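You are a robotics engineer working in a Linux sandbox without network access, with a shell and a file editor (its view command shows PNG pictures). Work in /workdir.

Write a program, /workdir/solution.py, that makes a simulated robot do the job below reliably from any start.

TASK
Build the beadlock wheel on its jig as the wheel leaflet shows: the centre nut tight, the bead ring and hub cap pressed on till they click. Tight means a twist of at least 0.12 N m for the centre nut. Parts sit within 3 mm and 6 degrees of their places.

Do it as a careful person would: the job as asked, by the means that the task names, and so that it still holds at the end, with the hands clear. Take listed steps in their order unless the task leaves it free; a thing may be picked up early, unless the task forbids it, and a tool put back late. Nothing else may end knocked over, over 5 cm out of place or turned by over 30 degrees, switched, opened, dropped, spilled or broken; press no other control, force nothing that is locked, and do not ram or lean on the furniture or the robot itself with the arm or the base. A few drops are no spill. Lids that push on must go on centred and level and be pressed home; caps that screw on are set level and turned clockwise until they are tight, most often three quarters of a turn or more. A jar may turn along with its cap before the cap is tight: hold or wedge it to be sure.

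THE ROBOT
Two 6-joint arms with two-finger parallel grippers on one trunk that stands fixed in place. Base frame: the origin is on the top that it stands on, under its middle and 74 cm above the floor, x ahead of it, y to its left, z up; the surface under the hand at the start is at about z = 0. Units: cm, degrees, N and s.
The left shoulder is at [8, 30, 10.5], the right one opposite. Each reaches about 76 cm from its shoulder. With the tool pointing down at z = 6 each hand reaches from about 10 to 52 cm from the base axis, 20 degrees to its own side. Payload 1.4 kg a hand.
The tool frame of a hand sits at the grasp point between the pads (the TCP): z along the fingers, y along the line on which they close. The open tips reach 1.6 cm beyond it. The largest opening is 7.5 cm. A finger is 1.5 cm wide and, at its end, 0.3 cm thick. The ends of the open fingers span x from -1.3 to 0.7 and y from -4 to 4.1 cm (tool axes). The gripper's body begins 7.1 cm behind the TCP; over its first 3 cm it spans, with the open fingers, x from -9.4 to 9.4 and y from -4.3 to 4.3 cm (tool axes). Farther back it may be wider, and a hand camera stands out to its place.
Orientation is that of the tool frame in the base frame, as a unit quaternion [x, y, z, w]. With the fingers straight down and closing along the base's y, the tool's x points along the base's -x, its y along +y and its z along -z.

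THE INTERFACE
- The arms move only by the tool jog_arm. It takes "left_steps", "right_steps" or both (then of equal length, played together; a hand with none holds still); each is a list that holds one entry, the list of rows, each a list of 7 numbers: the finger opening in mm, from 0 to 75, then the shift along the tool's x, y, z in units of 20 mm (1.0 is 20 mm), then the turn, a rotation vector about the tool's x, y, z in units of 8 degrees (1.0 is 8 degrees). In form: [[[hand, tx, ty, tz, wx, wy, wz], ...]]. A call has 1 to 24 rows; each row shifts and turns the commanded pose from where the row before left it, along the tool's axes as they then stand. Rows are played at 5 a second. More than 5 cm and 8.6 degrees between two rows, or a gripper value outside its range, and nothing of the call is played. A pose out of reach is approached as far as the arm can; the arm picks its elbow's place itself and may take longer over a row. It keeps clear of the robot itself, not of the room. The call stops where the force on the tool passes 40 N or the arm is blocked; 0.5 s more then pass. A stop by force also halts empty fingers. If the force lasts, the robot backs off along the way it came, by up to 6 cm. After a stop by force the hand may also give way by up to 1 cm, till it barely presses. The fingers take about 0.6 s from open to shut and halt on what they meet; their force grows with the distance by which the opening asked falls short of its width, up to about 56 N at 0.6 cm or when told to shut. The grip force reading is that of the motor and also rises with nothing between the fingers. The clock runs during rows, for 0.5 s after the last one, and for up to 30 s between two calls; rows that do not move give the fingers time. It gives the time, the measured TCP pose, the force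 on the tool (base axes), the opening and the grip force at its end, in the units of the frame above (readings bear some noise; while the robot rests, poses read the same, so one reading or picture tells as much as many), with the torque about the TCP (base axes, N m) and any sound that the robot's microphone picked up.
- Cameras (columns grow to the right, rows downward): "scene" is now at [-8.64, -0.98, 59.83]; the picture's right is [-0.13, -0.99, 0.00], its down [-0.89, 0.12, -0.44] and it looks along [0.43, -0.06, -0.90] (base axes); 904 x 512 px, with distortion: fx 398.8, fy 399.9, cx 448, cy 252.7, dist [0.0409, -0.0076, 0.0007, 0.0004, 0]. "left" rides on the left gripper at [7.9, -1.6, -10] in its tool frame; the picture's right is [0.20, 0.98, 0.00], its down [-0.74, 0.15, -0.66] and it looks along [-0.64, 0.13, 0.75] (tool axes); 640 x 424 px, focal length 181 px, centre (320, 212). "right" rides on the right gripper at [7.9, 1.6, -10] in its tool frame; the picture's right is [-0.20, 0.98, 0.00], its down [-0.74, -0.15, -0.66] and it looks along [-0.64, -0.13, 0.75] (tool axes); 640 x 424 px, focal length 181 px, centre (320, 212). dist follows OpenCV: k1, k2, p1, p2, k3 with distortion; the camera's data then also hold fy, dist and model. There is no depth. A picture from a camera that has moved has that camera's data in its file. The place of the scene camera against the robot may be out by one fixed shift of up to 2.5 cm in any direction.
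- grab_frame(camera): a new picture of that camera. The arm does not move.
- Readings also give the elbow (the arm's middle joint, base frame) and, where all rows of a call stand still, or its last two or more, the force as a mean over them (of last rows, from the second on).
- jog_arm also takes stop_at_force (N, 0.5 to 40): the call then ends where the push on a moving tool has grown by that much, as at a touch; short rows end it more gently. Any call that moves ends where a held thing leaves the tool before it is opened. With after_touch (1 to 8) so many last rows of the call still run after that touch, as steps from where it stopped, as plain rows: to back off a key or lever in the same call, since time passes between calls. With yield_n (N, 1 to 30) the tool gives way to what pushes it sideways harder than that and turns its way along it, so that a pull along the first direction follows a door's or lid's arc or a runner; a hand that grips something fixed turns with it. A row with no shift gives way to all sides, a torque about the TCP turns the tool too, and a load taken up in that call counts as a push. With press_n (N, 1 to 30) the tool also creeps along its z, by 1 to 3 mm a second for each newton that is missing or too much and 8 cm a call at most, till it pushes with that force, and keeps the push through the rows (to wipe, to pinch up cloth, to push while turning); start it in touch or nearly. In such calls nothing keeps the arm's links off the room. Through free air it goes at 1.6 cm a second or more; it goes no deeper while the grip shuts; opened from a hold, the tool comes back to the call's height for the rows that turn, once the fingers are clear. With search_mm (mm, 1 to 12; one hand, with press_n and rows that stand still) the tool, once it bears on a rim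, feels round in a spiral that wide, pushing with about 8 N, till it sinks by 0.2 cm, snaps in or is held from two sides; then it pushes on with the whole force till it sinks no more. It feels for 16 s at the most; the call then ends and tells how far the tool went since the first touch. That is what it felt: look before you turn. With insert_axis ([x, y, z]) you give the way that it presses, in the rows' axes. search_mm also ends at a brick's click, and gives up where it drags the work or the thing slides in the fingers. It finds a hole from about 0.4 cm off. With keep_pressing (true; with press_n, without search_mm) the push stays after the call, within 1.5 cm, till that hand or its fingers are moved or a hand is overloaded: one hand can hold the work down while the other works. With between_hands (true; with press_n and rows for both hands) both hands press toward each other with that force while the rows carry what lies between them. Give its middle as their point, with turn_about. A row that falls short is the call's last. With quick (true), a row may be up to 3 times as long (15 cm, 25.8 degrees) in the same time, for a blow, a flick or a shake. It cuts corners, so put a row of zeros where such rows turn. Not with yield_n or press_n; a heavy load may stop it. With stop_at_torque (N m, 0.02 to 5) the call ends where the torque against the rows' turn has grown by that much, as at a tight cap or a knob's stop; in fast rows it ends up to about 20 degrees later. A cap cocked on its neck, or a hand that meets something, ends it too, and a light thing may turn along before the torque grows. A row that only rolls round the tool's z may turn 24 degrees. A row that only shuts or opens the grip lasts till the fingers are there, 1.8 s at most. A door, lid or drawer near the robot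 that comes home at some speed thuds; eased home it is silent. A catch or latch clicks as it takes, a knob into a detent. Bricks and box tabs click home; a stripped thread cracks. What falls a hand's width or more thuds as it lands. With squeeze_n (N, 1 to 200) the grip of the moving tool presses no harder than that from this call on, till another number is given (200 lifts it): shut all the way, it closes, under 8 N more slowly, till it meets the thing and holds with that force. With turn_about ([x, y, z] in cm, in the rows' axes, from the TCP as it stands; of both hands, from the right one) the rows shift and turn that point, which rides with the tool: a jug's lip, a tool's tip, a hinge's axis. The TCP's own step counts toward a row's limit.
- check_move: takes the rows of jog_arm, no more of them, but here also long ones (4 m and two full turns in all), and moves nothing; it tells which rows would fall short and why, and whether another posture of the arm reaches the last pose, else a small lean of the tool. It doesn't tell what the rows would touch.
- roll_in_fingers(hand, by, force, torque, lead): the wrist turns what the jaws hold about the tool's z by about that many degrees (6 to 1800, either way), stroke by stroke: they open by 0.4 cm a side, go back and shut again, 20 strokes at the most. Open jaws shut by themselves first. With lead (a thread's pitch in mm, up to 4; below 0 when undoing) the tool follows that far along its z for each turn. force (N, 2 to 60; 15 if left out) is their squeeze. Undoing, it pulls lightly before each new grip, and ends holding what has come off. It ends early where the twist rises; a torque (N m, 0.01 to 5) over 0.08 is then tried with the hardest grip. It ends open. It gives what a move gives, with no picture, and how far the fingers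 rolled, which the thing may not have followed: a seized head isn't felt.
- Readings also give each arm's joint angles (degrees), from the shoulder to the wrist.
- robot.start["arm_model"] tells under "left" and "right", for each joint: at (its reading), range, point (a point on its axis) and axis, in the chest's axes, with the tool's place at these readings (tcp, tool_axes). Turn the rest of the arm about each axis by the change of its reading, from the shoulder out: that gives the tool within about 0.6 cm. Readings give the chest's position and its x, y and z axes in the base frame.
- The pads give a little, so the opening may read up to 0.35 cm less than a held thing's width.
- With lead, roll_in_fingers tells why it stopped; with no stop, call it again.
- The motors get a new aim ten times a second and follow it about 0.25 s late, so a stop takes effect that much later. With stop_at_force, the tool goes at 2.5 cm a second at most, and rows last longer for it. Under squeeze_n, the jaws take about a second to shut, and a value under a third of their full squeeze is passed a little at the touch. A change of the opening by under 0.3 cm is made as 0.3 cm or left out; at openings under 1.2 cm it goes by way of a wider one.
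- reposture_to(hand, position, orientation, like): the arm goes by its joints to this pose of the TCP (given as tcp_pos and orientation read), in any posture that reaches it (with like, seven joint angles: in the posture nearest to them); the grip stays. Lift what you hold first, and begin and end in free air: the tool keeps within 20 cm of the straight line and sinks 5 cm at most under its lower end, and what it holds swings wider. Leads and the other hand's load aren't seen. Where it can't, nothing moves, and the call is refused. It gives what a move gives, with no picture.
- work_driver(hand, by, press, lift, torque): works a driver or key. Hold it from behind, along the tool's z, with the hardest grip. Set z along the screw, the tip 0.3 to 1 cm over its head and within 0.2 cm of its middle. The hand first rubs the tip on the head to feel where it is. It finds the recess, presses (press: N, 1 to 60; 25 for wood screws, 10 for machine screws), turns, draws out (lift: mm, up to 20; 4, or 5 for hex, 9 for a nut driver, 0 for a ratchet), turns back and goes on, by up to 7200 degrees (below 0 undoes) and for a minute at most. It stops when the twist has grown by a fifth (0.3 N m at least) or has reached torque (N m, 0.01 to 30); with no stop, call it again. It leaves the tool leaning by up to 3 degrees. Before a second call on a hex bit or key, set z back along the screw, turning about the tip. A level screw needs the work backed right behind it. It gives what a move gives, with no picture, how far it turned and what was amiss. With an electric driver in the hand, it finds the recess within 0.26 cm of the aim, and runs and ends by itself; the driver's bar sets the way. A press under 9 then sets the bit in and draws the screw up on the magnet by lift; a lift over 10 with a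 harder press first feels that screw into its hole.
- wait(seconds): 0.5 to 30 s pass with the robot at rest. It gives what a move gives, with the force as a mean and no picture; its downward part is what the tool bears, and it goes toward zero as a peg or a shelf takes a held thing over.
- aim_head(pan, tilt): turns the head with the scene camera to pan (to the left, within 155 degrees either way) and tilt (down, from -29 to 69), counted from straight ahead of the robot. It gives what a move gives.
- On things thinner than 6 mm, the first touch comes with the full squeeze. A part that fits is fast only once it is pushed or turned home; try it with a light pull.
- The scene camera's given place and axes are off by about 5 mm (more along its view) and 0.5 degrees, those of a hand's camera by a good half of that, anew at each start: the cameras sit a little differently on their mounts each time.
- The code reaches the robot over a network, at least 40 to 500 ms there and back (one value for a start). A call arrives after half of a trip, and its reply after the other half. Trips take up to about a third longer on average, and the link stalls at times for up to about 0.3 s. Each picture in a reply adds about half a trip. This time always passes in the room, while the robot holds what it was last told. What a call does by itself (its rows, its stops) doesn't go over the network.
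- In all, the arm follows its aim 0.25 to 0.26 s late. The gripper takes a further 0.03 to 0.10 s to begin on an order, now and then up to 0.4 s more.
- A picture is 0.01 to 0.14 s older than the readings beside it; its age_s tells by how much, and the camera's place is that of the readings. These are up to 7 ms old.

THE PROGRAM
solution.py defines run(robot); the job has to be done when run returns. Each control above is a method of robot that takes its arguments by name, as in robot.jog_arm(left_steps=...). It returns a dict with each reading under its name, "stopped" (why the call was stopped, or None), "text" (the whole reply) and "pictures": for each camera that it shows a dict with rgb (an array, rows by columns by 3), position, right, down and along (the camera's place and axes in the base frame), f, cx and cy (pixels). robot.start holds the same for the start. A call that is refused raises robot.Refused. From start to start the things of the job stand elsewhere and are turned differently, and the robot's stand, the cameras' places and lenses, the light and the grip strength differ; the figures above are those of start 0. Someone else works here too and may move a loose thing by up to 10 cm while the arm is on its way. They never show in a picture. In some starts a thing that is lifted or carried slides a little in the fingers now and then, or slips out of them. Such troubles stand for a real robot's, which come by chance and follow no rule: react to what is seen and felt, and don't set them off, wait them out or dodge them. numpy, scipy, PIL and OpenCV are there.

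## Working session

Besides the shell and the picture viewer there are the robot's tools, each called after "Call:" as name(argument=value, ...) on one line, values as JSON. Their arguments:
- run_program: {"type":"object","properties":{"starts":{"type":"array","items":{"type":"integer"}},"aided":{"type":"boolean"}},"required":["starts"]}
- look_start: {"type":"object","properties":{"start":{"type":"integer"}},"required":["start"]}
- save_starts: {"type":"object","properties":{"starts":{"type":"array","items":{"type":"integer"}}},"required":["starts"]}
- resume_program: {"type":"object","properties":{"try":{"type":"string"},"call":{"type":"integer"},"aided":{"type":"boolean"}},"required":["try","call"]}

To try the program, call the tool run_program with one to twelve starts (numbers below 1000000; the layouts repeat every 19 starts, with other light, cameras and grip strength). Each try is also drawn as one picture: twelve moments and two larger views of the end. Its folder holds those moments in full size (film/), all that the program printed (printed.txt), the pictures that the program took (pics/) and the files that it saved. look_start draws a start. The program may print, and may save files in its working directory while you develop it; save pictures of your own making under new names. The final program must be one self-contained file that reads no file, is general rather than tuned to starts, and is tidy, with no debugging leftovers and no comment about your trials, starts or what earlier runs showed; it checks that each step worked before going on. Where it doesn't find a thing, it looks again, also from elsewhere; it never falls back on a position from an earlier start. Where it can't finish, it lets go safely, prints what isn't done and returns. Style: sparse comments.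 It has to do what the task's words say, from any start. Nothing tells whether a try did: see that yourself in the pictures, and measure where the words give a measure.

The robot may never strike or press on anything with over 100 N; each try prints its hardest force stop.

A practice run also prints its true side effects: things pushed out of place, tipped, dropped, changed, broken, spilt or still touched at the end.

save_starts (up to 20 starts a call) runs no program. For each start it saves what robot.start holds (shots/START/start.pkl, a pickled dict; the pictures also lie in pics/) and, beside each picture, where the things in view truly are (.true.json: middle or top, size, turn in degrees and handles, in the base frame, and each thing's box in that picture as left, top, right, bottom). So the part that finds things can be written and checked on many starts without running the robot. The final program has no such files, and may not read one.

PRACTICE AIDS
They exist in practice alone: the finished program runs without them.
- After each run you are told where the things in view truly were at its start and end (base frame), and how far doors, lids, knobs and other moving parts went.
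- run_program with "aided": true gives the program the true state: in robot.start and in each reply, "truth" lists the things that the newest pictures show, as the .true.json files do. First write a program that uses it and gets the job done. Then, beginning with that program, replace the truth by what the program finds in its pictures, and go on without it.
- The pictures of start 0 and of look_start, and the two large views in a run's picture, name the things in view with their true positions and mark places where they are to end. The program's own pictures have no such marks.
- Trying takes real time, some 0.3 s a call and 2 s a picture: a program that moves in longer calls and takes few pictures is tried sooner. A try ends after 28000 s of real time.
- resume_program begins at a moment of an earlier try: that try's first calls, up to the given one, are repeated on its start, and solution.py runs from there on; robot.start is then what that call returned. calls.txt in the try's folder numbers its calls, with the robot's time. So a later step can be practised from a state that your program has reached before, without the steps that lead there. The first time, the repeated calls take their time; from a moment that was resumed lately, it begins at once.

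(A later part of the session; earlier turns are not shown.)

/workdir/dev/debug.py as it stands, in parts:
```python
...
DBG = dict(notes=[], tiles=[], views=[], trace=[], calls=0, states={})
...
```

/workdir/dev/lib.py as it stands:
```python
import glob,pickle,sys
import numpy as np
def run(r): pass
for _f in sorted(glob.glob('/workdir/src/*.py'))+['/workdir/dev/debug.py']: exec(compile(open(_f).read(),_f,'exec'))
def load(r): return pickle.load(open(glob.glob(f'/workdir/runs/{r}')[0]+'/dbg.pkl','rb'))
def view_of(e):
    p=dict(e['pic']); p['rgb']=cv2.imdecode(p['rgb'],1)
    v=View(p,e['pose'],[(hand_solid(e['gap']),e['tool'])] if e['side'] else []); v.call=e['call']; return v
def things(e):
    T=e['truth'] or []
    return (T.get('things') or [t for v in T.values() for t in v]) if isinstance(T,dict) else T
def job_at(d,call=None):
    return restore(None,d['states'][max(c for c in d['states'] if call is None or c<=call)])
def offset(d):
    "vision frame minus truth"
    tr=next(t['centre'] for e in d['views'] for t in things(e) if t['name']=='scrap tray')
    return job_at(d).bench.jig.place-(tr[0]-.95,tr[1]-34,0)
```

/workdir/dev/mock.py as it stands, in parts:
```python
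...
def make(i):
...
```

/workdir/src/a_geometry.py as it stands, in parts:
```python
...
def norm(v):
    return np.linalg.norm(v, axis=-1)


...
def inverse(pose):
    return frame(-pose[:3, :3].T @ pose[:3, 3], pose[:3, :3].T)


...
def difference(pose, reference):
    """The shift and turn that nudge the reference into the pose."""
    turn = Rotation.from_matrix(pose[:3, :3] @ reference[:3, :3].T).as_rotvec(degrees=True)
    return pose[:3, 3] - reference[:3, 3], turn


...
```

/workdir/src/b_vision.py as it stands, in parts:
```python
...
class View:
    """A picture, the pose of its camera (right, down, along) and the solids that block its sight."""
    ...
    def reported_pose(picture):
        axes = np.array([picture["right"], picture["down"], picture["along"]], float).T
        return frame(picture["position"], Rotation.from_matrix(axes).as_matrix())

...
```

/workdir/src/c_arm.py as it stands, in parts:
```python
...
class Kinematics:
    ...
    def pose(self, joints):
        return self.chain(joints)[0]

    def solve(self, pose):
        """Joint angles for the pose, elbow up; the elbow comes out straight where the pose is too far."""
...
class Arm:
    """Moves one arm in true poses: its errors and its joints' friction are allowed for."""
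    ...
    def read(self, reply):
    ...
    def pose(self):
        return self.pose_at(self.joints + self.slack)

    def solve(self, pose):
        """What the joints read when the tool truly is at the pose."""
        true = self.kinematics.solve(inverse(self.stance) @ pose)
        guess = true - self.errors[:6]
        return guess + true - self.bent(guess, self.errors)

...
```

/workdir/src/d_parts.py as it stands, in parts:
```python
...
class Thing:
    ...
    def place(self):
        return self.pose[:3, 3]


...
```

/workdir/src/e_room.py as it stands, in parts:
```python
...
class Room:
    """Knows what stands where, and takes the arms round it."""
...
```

```bash
cd /workdir/dev; cat > t.py <<'E'
from lib import *
for r in ('026_start0','026_start8'):
  d=load(r); T={x[0]:x for x in d['trace']}; job=job_at(d); S=pickle.load(open(f'/workdir/shots/{r[9:]}/start.pkl','rb')); out=[]
  class R: start=S
  A={s:Arm(R,s) for s in ('left','right')}
  for e in d['views']:
    if e['side'] and e['call']-1 in T:
        a=A[e['side']]; t=T[e['call']-1]; p=View.reported_pose(e['pic'])@inverse(a.mount); q=a.kinematics.pose(t[4])
        out.append(np.concatenate(difference(p,q))*[10,10,10,1,1,1])
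        if norm(out[-1][:3])>1: print(e['call'],out[-1])
  print(np.mean(out,0),np.std(out,0))
d=load('026_start8')
for a in d['trace']:
    if 66<=a[0]<=80 or 130<=a[0]<=136: print(a[0],a[2],'pos',a[8][:3,3],'lag',a[3]-a[4],'gap',a[9],a[6])
E
python3 t.py
```

```text
7 [ 0.73  1.3  -0.04 -0.12 -0.01  0.  ]
9 [ 0.15  1.25 -0.2  -0.1  -0.08  0.01]
11 [ 0.16  1.26 -0.3  -0.08 -0.08  0.  ]
15 [-0.62  0.86  0.02 -0.02 -0.16 -0.01]
103 [ 0.61  0.47  0.88 -0.03 -0.12  0.05]
241 [-0.37  1.09  0.19 -0.08 -0.02 -0.01]
[-0.    0.43  0.21 -0.03 -0.02 -0.02] [0.26 0.28 0.25 0.07 0.08 0.03]
29 [-0.98  0.26  0.35 -0.    0.06 -0.01]
35 [-0.72  0.72  0.46  0.05  0.03 -0.03]
433 [-1.1   0.23 -0.14  0.04  0.08 -0.  ]
[-0.22  0.13 -0.03  0.02  0.01 -0.02] [0.34 0.31 0.29 0.03 0.03 0.03]
66 24 pos [34.59 -6.08  5.17] lag [ 0.23  0.24  0.06 -0.07  0.07 -0.18] gap 7.5 [-0.1 -0.4  0. ]
68 4 pos [34.55 -6.21  5.19] lag [ 0.18  0.41 -0.62  0.21  0.13 -0.08] gap 2.48 [ 0.2 -0.6 -0.7]
69 6 pos [34.69 -6.02  2.72] lag [ 0.06  0.16  0.23 -0.12  0.06 -0.06] gap 2.48 [-0.5 -0.1 -0.1]
70 3 pos [34.66 -6.08  2.55] lag [ 0.05  0.12 -0.04  0.02 -0.07 -0.01] gap 1.08 [-0.3 -0.7  0.2]
71 17 pos [28.89  2.39 11.71] lag [-0.01  0.02 -0.32  0.25 -0.17 -0.08] gap 1.08 [ 0.3 -0.3  0.5]
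73 8 pos [28.94  2.41  7.08] lag [ 0.02 -0.33  0.13 -0.16 -0.15  0.04] gap 1.08 [1.3 1.8 1.1]
75 7 pos [29.    2.48  7.02] lag [-0.21  0.02  0.5  -0.31 -0.19  0.08] gap 1.08 [0.9 0.7 0.2]
76 7 pos [29.02  2.31  6.94] lag [-0.04 -0.09 -0.34  0.15 -0.19 -0.21] gap 1.08 [ 0.4  0.8 -0.2]
77 7 pos [29.15  2.51  7.53] lag [ 0.26 -0.24  1.26 -0.83 -0.19  0.14] gap 1.08 [-0.1  0.2  0.4]
78 7 pos [29.    2.39  7.09] lag [ 0.13 -0.45  0.48 -0.51 -0.17  0.03] gap 1.08 [ 0.  -0.1 -0.2]
79 7 pos [29.01  2.46  5.82] lag [ 0.04  0.05 -0.33  0.39 -0.17 -0.14] gap 1.08 [ 0.4  0.4 -0.2]
80 5 pos [29.01  2.45  5.47] lag [ 0.07  0.46  0.44 -0.42 -0.19  0.27] gap 1.08 [ 1.1 -0.3  3.4]
130 29 pos [50.9   1.91  5.54] lag [-0.07 -0.73  1.52 -0.78 -0.15  0.05] gap 7.45 [ 0.4 -0.3 -0.5]
131 4 pos [50.57  2.17  5.04] lag [-0.24  0.16 -1.02  0.5  -0.21 -0.04] gap 7.45 [ 0.2 -0.8  0.4]
133 4 pos [50.79  2.37  5.48] lag [-0.1   0.37 -0.27 -0.14 -0.21 -0.21] gap 4.67 [ 1.6 -1.1  0.9]
134 6 pos [50.95  2.29  3.02] lag [-0.14  0.39  0.12 -0.11 -0.18 -0.21] gap 2.67 [-1.   0.   0.7]
135 3 pos [50.93  2.31  2.63] lag [-0.12 -0.01 -0.04  0.1  -0.2  -0.21] gap 1.08 [ 1.1 -0.2  0.5]
136 22 pos [30.75  2.61 12.13] lag [-0.09 -0.4   0.   -0.05 -0.17 -0.32] gap 1.08 [0.  0.1 0.1]
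```

```bash
cd /workdir; tail -32 runs/026_start4/notes.txt | grep "plan\|TROUBLE" | head -3; cd dev; cat > t.py <<'E'
from mock import *
import mock
o=Room.clear_height
def ch(self,arm,pose,margin=1.5):
    try: return o(self,arm,pose,margin)
    except Failure as e:
        print(e,'at',pose[:3,3],arm.solve(pose),'from',arm.pose[:3,3],DBG['notes'][-1]); raise
Room.clear_height=ch
import runpy; sys.argv=['',5,6,10]
src=open('mock.py').read().split("if __name__=='__main__':")[1]; exec('if 1:'+src)
E
python3 t.py; python3 -c "
from mock import *
m,j=make(0); print(j.room.arms[0].kinematics.limits)"
```

```text
[225] plan inner ring right 2.00 pitch 0.00 [86.6  35.22 79.25 62.52 87.54 68.9 ]
[226] TROUBLE the right arm's way is blocked
[226] plan inner ring right 2.00 pitch 0.00 [86.6  35.22 79.25 62.52 87.54 68.9 ]
the right arm's way is blocked at [ 2.4  10.19  5.7 ] [ 97.98  39.81  64.92  74.02  90.02 -27.15] from [23.42  2.59 12.07] [41] plan inner ring right 2.65 pitch 0.00 [ 97.97  40.59  70.68  67.47  90.02 -27.15]
5 lr re:l0 br:r0 br:l0 br:l0 br:r0 inner ring: the right arm's way is blocked ty:l0 fr:l0 be:r0 ce:r0 hu:l0 839 4
the left arm's way is blocked at [14.3  -0.99  4.2 ] [ 81.35  18.26 101.26  59.35  90.03 -53.68] from [23.79 30.11 19.98] [152] plan hub cap left 2.40 pitch 0.00 [ 81.36  19.95 104.62  54.31  90.03 -53.67]
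6 lr re:l0 br:r0 br:r0 br:l8 br:r0 in:l0 ty:l0 fr:r8 be:r0 ce:r0 hub cap: the left arm's way is blocked 886 5
the right arm has no way there at [ 15.58 -25.12   6.59] [  5.89 -34.71 141.16  72.57  89.98  61.49] from [29.32 -1.14  7.47] [162] plan brass weight right 28.95 pitch 0.00 [  2.77 -38.57 151.29  66.34  89.97  64.94]
10 lr re:r0 brass weight: the right arm has no way there br:r0 br:r0 br:r0 in:l0 ty:l0 fr:l8 be:r0 ce:r0 hu:r8 810 4
[[-148.  173.]
 [ -88.  118.]
 [   2.  175.]
 [ -88.   88.]
 [   2.  178.]
 [-118.  118.]]
```

```bash
cd /workdir/dev; cat > t.py <<'E'
from mock import *
L=[]
for i in range(19):
    m,job=make(i)
    for p in job.bench.loose:
        d=[norm(p.place-a.base) for a in job.room.arms]
        if min(d)<17 or norm(p.place)<12.5 or min(d)>47: L.append(f'{i} {p.kind.name[:7]} {p.place[:2]} {min(d):.0f}')
print(' | '.join(L))
E
python3 t.py; python3 -c "
import cv2,numpy as np
a=cv2.imread('/workdir/shots/10/pics/000_scene.png')[230:470,380:740]; b=cv2.imread('/workdir/shots/16/pics/000_scene.png')[230:470,120:480]
cv2.imwrite('/workdir/v/a.png',(255*(cv2.resize(np.hstack([b,a]),None,fx=2,fy=2,interpolation=cv2.INTER_CUBIC)/255)**.65).astype('u1'))"
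```

```text
0 inner r [9.7 6.4] 24 | 0 bead ri [48.2  4. ] 50 | 3 brass w [47.2  1.1] 50 | 3 front r [11.4 -2.9] 28 | 4 rear ri [ 16.8 -18.3] 16 | 4 inner r [ 4.7 10.9] 19 | 4 front r [ 22.3 -31.4] 16 | 5 rear ri [10.7 -1.3] 29 | 5 inner r [ 2.4 10.2] 20 | 6 brass w [  6.1 -15.3] 15 | 7 front r [48.1  6.2] 48 | 8 brass w [50.3  2.9] 52 | 8 brass w [12.2 -0.4] 30 | 10 brass w [ 14.3 -25.6] 9 | 10 brass w [46.6 -3.8] 48 | 11 rear ri [  2.9 -11.2] 19 | 12 rear ri [ 17.2 -18.3] 16 | 12 brass w [ 18.9 -25.8] 14 | 13 brass w [ 7.5 14.8] 15 | 13 brass w [ 10.1 -16.8] 14 | 13 hub cap [ 18.  -21.8] 15 | 14 rear ri [11.3  2.1] 28 | 16 inner r [14.5 22.8] 11 | 16 front r [10.1  1.4] 29 | 16 hub cap [11.1 14.8] 16 | 17 rear ri [46.7 -3.4] 49 | 18 centre  [ 9.  -1.8] 28
```

View /workdir/v/a.png

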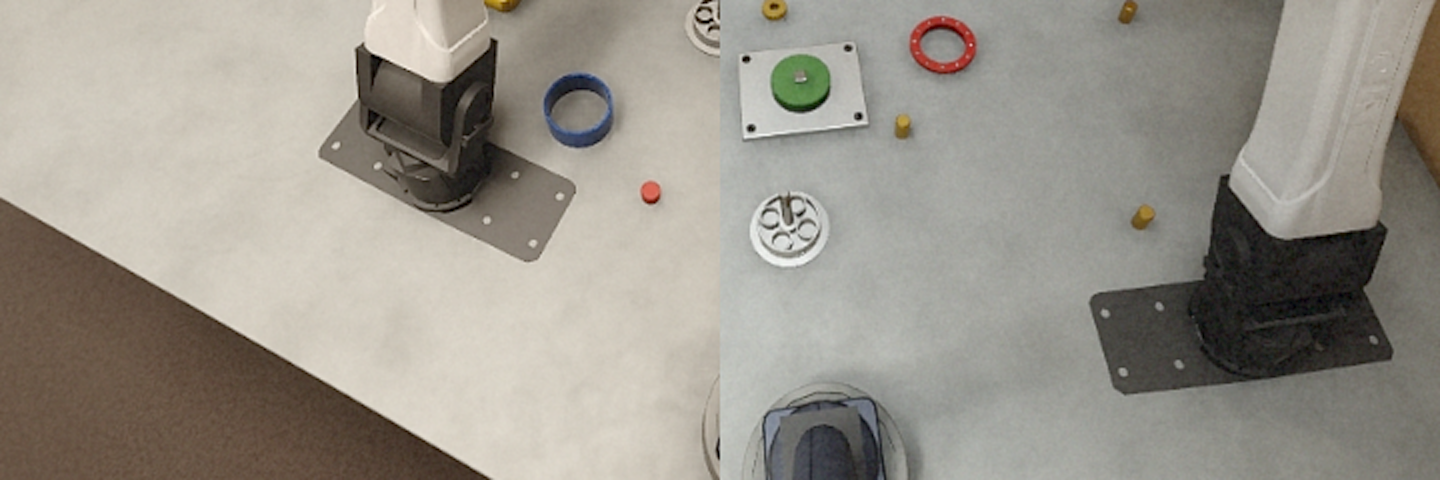

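```bash
cd /workdir && ls && cat build.sh && wc -l src/*.py
```

```text
build.sh
dev
exp
pics
resume.sh
runs
shots
solution.py
src
start0
v
#!/bin/bash
# build.sh final | dev [experiment file]
cd /workdir
if [ "$1" = final ]; then cat src/*.py | grep -v '#dbg$' > solution.py
else cat src/*.py $2 dev/debug.py > solution.py; fi
python3 -c "import solution" && wc -l solution.py
  196 src/a_geometry.py
  131 src/b_vision.py
  242 src/c_arm.py
  171 src/d_parts.py
  110 src/e_room.py
  128 src/f_calibration.py
  163 src/g_bench.py
  203 src/h_handling.py
   98 src/i_fastening.py
   59 src/j_job.py
 1501 total
```

```bash
cd /workdir && cat src/a_geometry.py src/b_vision.py
```

```text
"""Builds the beadlock wheel on its jig. Lengths are in cm, angles in degrees, in the base frame."""
import copy
import functools
import itertools
import re
from dataclasses import dataclass

import cv2
import numpy as np
from scipy.spatial import ConvexHull
from scipy.spatial.transform import Rotation

AHEAD, LEFT, UP = np.eye(3)


class Failure(Exception):
    """A step did not work."""


class Stopped(Failure):
    """The robot ended a move early."""


# ---------------------------------------------------------------- geometry

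def norm(v):
    return np.linalg.norm(v, axis=-1)


def unit(v):
    v = np.asarray(v, float)
    return v / np.maximum(norm(v), 1e-9)[..., None]


def wrap(angle, period=360):
    return (angle + period / 2) % period - period / 2


def heading(v):
    return np.degrees(np.arctan2(v[1], v[0]))


def turn_between(a, b, axis):
    a, b = a - axis * (a @ axis), b - axis * (b @ axis)
    return np.degrees(np.arctan2(np.linalg.det([a, b, axis]), a @ b))


def rotation(turn):
    return cv2.Rodrigues(np.radians(np.asarray(turn, float)))[0]


def frame(position=(0, 0, 0), turn=(0, 0, 0)):
    """A pose from a position and a rotation vector or matrix."""
    pose = np.eye(4)
    pose[:3, :3] = turn if np.ndim(turn) == 2 else rotation(turn)
    pose[:3, 3] = position
    return pose


def inverse(pose):
    return frame(-pose[:3, :3].T @ pose[:3, 3], pose[:3, :3].T)


def apply(pose, points):
    return np.asarray(points, float) @ pose[:3, :3].T + pose[:3, 3]


def nudged(pose, shift=(0, 0, 0), turn=(0, 0, 0)):
    """The pose shifted, and turned about its own origin, in base axes."""
    return frame(pose[:3, 3] + shift, frame(turn=turn)[:3, :3] @ pose[:3, :3])


def difference(pose, reference):
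    """The shift and turn that nudge the reference into the pose."""
    turn = Rotation.from_matrix(pose[:3, :3] @ reference[:3, :3].T).as_rotvec(degrees=True)
    return pose[:3, 3] - reference[:3, 3], turn


def line(start, end, stride):
    """Poses from the start (left out) to the end, a stride apart."""
    shift, turn = difference(end, start)
    count = int(max(norm(shift) / stride, norm(turn) / 7)) + 1
    return [nudged(start, shift * k / count, turn * k / count) for k in range(1, count + 1)]


def eased(start, poses):
    """The same way, with its last stride slowed down."""
    shift, turn = difference(([start] + poses)[-2], poses[-1])
    return poses[:-1] + [nudged(poses[-1], shift * left, turn * left) for left in (0.45, 0.15, 0)]


def tilt_of(pose):
    return np.degrees(np.arccos(np.clip(pose[2, 2], -1, 1)))


def compass(count, phase=0):
    angles = np.radians(phase + np.arange(count) * 360 / count)
    return np.stack([np.cos(angles), np.sin(angles), np.zeros(count)], axis=1)


def lattice(*ticks):
    return np.array(list(itertools.product(*ticks)), float)


def grid(reach, step):
    """Level offsets that fill a disc."""
    ticks = np.arange(-int(reach / step), int(reach / step) + 1) * step
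    offsets = lattice(ticks, ticks, [0])
    return offsets[norm(offsets) <= reach + 1e-6]


class Shape:
    """A solid made of upright tubes, each (x, y, bore radius, outer radius, bottom, top)."""

    def __init__(self, *tubes):
        self.tubes = np.array(tubes, float)
        self.radius = (norm(self.tubes[:, :2]) + self.tubes[:, 3]).max()
        self.height = self.tubes[:, 5].max()
        self.skin = np.vstack([compass(int(8 + 8 * radius)) * radius + (x, y, z) for x, y, bore, outer, *ends in self.tubes
                               for z in ends for radius in np.arange(outer, bore, -0.9)])

    def shifted(self, shift):
        x, y, z = shift
        return Shape(*self.tubes + (x, y, 0, 0, z, z))

    def distance(self, points):
        x, y, bore, outer, bottom, top = self.tubes.T
        radius = np.hypot(points[:, :1] - x, points[:, 1:2] - y)
        beside = np.maximum(radius - outer, np.where(bore > 0, bore - radius, -np.inf))
        above = np.maximum(points[:, 2:] - top, bottom - points[:, 2:])
        return np.where((beside > 0) & (above > 0), np.hypot(beside, above), np.maximum(beside, above)).min()

    def hides(self, eye, points, shrink=0.02):
        hidden = np.zeros(len(points), bool)
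        rays = points - eye
        rise = np.where(np.abs(rays[:, 2]) < 1e-9, 1e-9, rays[:, 2])
        for x, y, bore, outer, bottom, top in self.tubes:
            ends = (np.array([[bottom + shrink], [top - shrink]]) - eye[2]) / rise
            first, last = np.clip(ends.min(0), 0, 1), np.clip(ends.max(0), 0, 1)
            start, flat = eye[:2] - (x, y), rays[:, :2]
            closest = np.clip(-(flat @ start) / np.maximum((flat ** 2).sum(1), 1e-9), first, last)
            near, enter, leave = (norm(start + flat * t[:, None]) for t in (closest, first, last))
            hidden |= (last > first) & (near < outer - shrink) & (np.maximum(enter, leave) > bore + shrink)
        return hidden

    def outline(self, eye, spacing):
        """Points and tangents of the edges that can be seen from the eye."""
        points, tangents = [], []
        for x, y, bore, outer, bottom, top in self.tubes:
            for radius, z in itertools.product((outer, bore) if bore else (outer,), (bottom, top)):
                spokes = compass(max(12, int(6.3 * radius / spacing)))
                points.append(spokes * radius + (x, y, z))
                tangents.append(np.cross(UP, spokes))
            toward = eye[:2] - (x, y)
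            if norm(toward) > 1.5 * outer:
                heights = np.arange(bottom + spacing, top - spacing / 2, 1.5 * spacing)
                for side in (-1, 1):
                    spoke = compass(1, heading(toward) + side * np.degrees(np.arccos(outer / norm(toward))))
                    points.append(spoke * outer + (x, y, 0) + heights[:, None] * UP)
                    tangents.append(np.tile(UP, (len(heights), 1)))
        points, tangents = np.vstack(points), np.vstack(tangents)
        seen = ~self.hides(eye, points)
        return points[seen], tangents[seen]


class Hulls:
    """A solid made of convex pieces, each given by its corners."""

    def __init__(self, *pieces):
        self.pieces = [ConvexHull(corners) for corners in pieces]

    def hides(self, eye, points, grow=0.08):
        hidden = np.zeros(len(points), bool)
        for piece in self.pieces:
            height = piece.equations @ np.append(eye, 1) - grow
            slope = (points - eye) @ piece.equations[:, :3].T
            crossing = -height / np.where(slope == 0, 1e-9, slope)
            first = np.where(slope < 0, crossing, 0).max(1)
            hidden |= first < np.minimum(np.where(slope >= 0, crossing, 1).min(1), 1)
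        return hidden

    def outline(self, eye, spacing):
        """Points and tangents of the silhouette."""
        points, tangents = [], []
        for piece in self.pieces:
            facing = piece.equations @ np.append(eye, 1) > 0
            for face, corner in np.argwhere(facing[:, None] & ~facing[piece.neighbors]):
                a, b = piece.points[np.delete(piece.simplices[face], corner)]
                count = int(norm(b - a) / spacing) + 1
                edge = a + (b - a) * (np.arange(count)[:, None] + 0.5) / count
                beside = 0.02 * unit(np.cross(b - a, a - eye))
                beyond = [self.hides(eye, eye + 3 * (edge + side * beside - eye), 0) for side in (-1, 1)]
                points.append(edge[beyond[0] != beyond[1]])
                tangents.append(np.tile(unit(b - a), (len(points[-1]), 1)))
        return np.vstack(points), np.vstack(tangents)

# ---------------------------------------------------------------- pictures

class View:
    """A picture, the pose of its camera (right, down, along) and the solids that block its sight."""

    def __init__(self, picture, pose, blockers=()):
        rgb = np.ascontiguousarray(picture["rgb"])
        self.focal = np.array([picture["f"], picture.get("fy", picture["f"])])
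        self.centre = np.array([picture["cx"], picture["cy"]]) - 0.5
        if picture.get("dist") is not None:
            lens = np.array([[self.focal[0], 0, self.centre[0]], [0, self.focal[1], self.centre[1]], [0, 0, 1]])
            rgb = cv2.undistort(rgb, lens, np.array(picture["dist"], float))
        self.image = cv2.GaussianBlur(rgb.astype(np.float32), (0, 0), 0.6)
        self.size = np.array(rgb.shape[1::-1])
        self.pose, self.blockers = pose, list(blockers)
        self.colours = self.colour_masks()

    @staticmethod
    def reported_pose(picture):
        axes = np.array([picture["right"], picture["down"], picture["along"]], float).T
        return frame(picture["position"], Rotation.from_matrix(axes).as_matrix())

    @property
    def eye(self):
        return self.pose[:3, 3]

    def behind(self, things):
        """The same view, with these things blocking its sight as well."""
        view = copy.copy(self)
        view.blockers = self.blockers + [(thing.shape, thing.pose) for thing in things]
        return view

    def colour_masks(self):
        """Masks of the parts' colours, judged against the grey of the table."""
        spots = self.image[::4, ::4].reshape(-1, 3)
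        greyish = spots[(spots.min(1) > 0.7 * spots.max(1)) & (spots[:, 1] >= np.median(spots[:, 1]))]
        balanced = (self.image + 3) / (np.median(greyish, axis=0) if len(greyish) else 150)
        red, green, blue = np.moveaxis(balanced, 2, 0)
        masks = {"red": (green < 0.55 * red) & (blue > 0.6 * green),
                 "brass": (blue < 0.68 * green) & (green < 1.05 * red) & (green > 0.45 * red),
                 "blue": red < 0.72 * blue,
                 "black": (balanced.max(2) < 0.45) & (balanced.min(2) > 0.55 * balanced.max(2)),
                 "grey": (green > 0.3) & (balanced.min(2) > 0.55 * balanced.max(2))}
        return {name: mask.astype(np.float32) for name, mask in masks.items()}

    def project(self, points):
        local = (points - self.eye) @ self.pose[:3, :3]
        return local[..., :2] / np.maximum(local[..., 2:], 0.1) * self.focal + self.centre

    def on_level(self, pixels, z):
        flat = (np.asarray(pixels, float) - self.centre) / self.focal
        rays = np.concatenate([flat, np.ones_like(flat[..., :1])], axis=-1) @ self.pose[:3, :3].T
        return self.eye + rays * (z - self.eye[2]) / np.minimum(rays[..., 2:], -1e-3)

    def pixel_size(self, point):
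        return max((point - self.eye) @ self.pose[:3, 2], 2.0) / self.focal[0]

    def sample(self, pixels, image=None):
        image = self.image if image is None else image
        flat = pixels.reshape(-1, 2).astype(np.float32)
        rows = np.resize(flat, (len(flat) // 512 + 1, 512, 2))
        values = cv2.remap(image, rows, None, cv2.INTER_LINEAR, borderMode=cv2.BORDER_REPLICATE)
        return values.reshape(-1, *image.shape[2:])[:len(flat)].reshape(pixels.shape[:-1] + image.shape[2:])

    def shows(self, points):
        pixels = self.project(points)
        seen = ((pixels > 3) & (pixels < self.size - 4)).all(1)
        for solid, pose in self.blockers:
            back = inverse(pose)
            seen &= ~solid.hides(apply(back, self.eye), apply(back, points))
        return seen

    def edges(self, shape, pose, gap=2.0):
        """The shape's visible edge points in its own frame, with their pixels and normals in the picture."""
        local, tangents = shape.outline(apply(inverse(pose), self.eye), gap * self.pixel_size(pose[:3, 3]))
        seen = self.shows(apply(pose, local))
        local, tangents = local[seen], tangents[seen]
        pixels = self.project(apply(pose, local))
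        along = unit(self.project(apply(pose, local + 0.01 * tangents)) - pixels)
        return local, pixels, along[:, ::-1] * (1, -1)

    def contrast(self, pixels, normals):
        a, b = self.sample(pixels + 0.7 * normals), self.sample(pixels - 0.7 * normals)
        return norm(a - b) / np.sqrt((a + b).mean(-1) + 30)

    def agreement(self, pixels, normals):
        """From 0 to 1: how well the picture bears out these edges."""
        across, along = self.contrast(pixels, normals), self.contrast(pixels, normals[..., ::-1] * (1, -1))
        return ((across - along) / (across + along + 0.5)).mean(-1)

    def search(self, shape, pose, offsets):
        """The best of the pose's shifted copies, and its agreement."""
        local, _, normals = self.edges(shape, pose)
        if len(local) < 8:
            return pose, 0.0
        skip = len(local) // 130 + 1
        scores = self.agreement(self.project(apply(pose, local[::skip]) + offsets[:, None]), normals[::skip])
        return nudged(pose, offsets[scores.argmax()]), scores.max()

    def nearest_edges(self, pixels, normals, reach):
        """How far along each normal the picture has an edge, and how sure that edge is."""
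        steps = np.arange(-reach, reach + 0.01, 0.25)
        contrast = self.contrast(pixels[:, None] + normals[:, None] * steps[:, None], normals[:, None])
        contrast = cv2.GaussianBlur(contrast, (7, 1), 1.5, borderType=cv2.BORDER_REPLICATE)
        peaks = (contrast[:, 1:-1] >= contrast[:, :-2]) & (contrast[:, 1:-1] > contrast[:, 2:])
        best = (contrast[:, 1:-1] * peaks * np.exp(-1.5 * (steps[1:-1] / reach) ** 2)).argmax(1)
        rows = np.arange(len(pixels))
        before, peak, after = (contrast[rows, best + k] for k in range(3))
        fraction = np.clip((before - after) / np.minimum(before - 2 * peak + after, -1e-6) / 2, -1, 1)
        return steps[best + 1] + 0.25 * fraction, peaks[rows, best] * peak ** 2 / (peak ** 2 + 1)

    def fit(self, shape, pose, spread, prior=None, widest=2.5):
        """Fits the shape's pose to the edges. The spread's columns are the shifts and turns expected from the prior."""
        prior = pose if prior is None else prior
        spread = np.diag(spread) if np.ndim(spread) == 1 else spread
        amounts = np.linalg.lstsq(spread, np.concatenate(difference(pose, prior)), rcond=1e-6)[0]
        for reach in (reach for reach in (12, 9, 7, 5, 3.5, 2.5, 2.0, 1.5, 1.5, 1.25, 1.25) if reach <= widest):
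            local, pixels, normals = self.edges(shape, pose, 1.5)
            if len(local) < 8:
                return pose, 0.0
            misses, weights = self.nearest_edges(pixels, normals, reach)
            weights = weights / (1 + (misses / (0.4 * reach)) ** 2) / 0.6 ** 2
            moved = [self.project(apply(nudged(pose, d[:3], d[3:]), local)) for d in np.eye(6) * 0.01]
            slopes = ((np.array(moved) - pixels) * normals).sum(-1).T / 0.01 @ spread
            stiffness = slopes.T @ (slopes * weights[:, None]) + np.eye(len(amounts))
            amounts += np.linalg.solve(stiffness, slopes.T @ (weights * misses) - amounts)
            pose = nudged(prior, *(spread @ amounts).reshape(2, 3))
        _, pixels, normals = self.edges(shape, pose, 1.5)
        return pose, self.agreement(pixels, normals) if len(pixels) else 0.0
```

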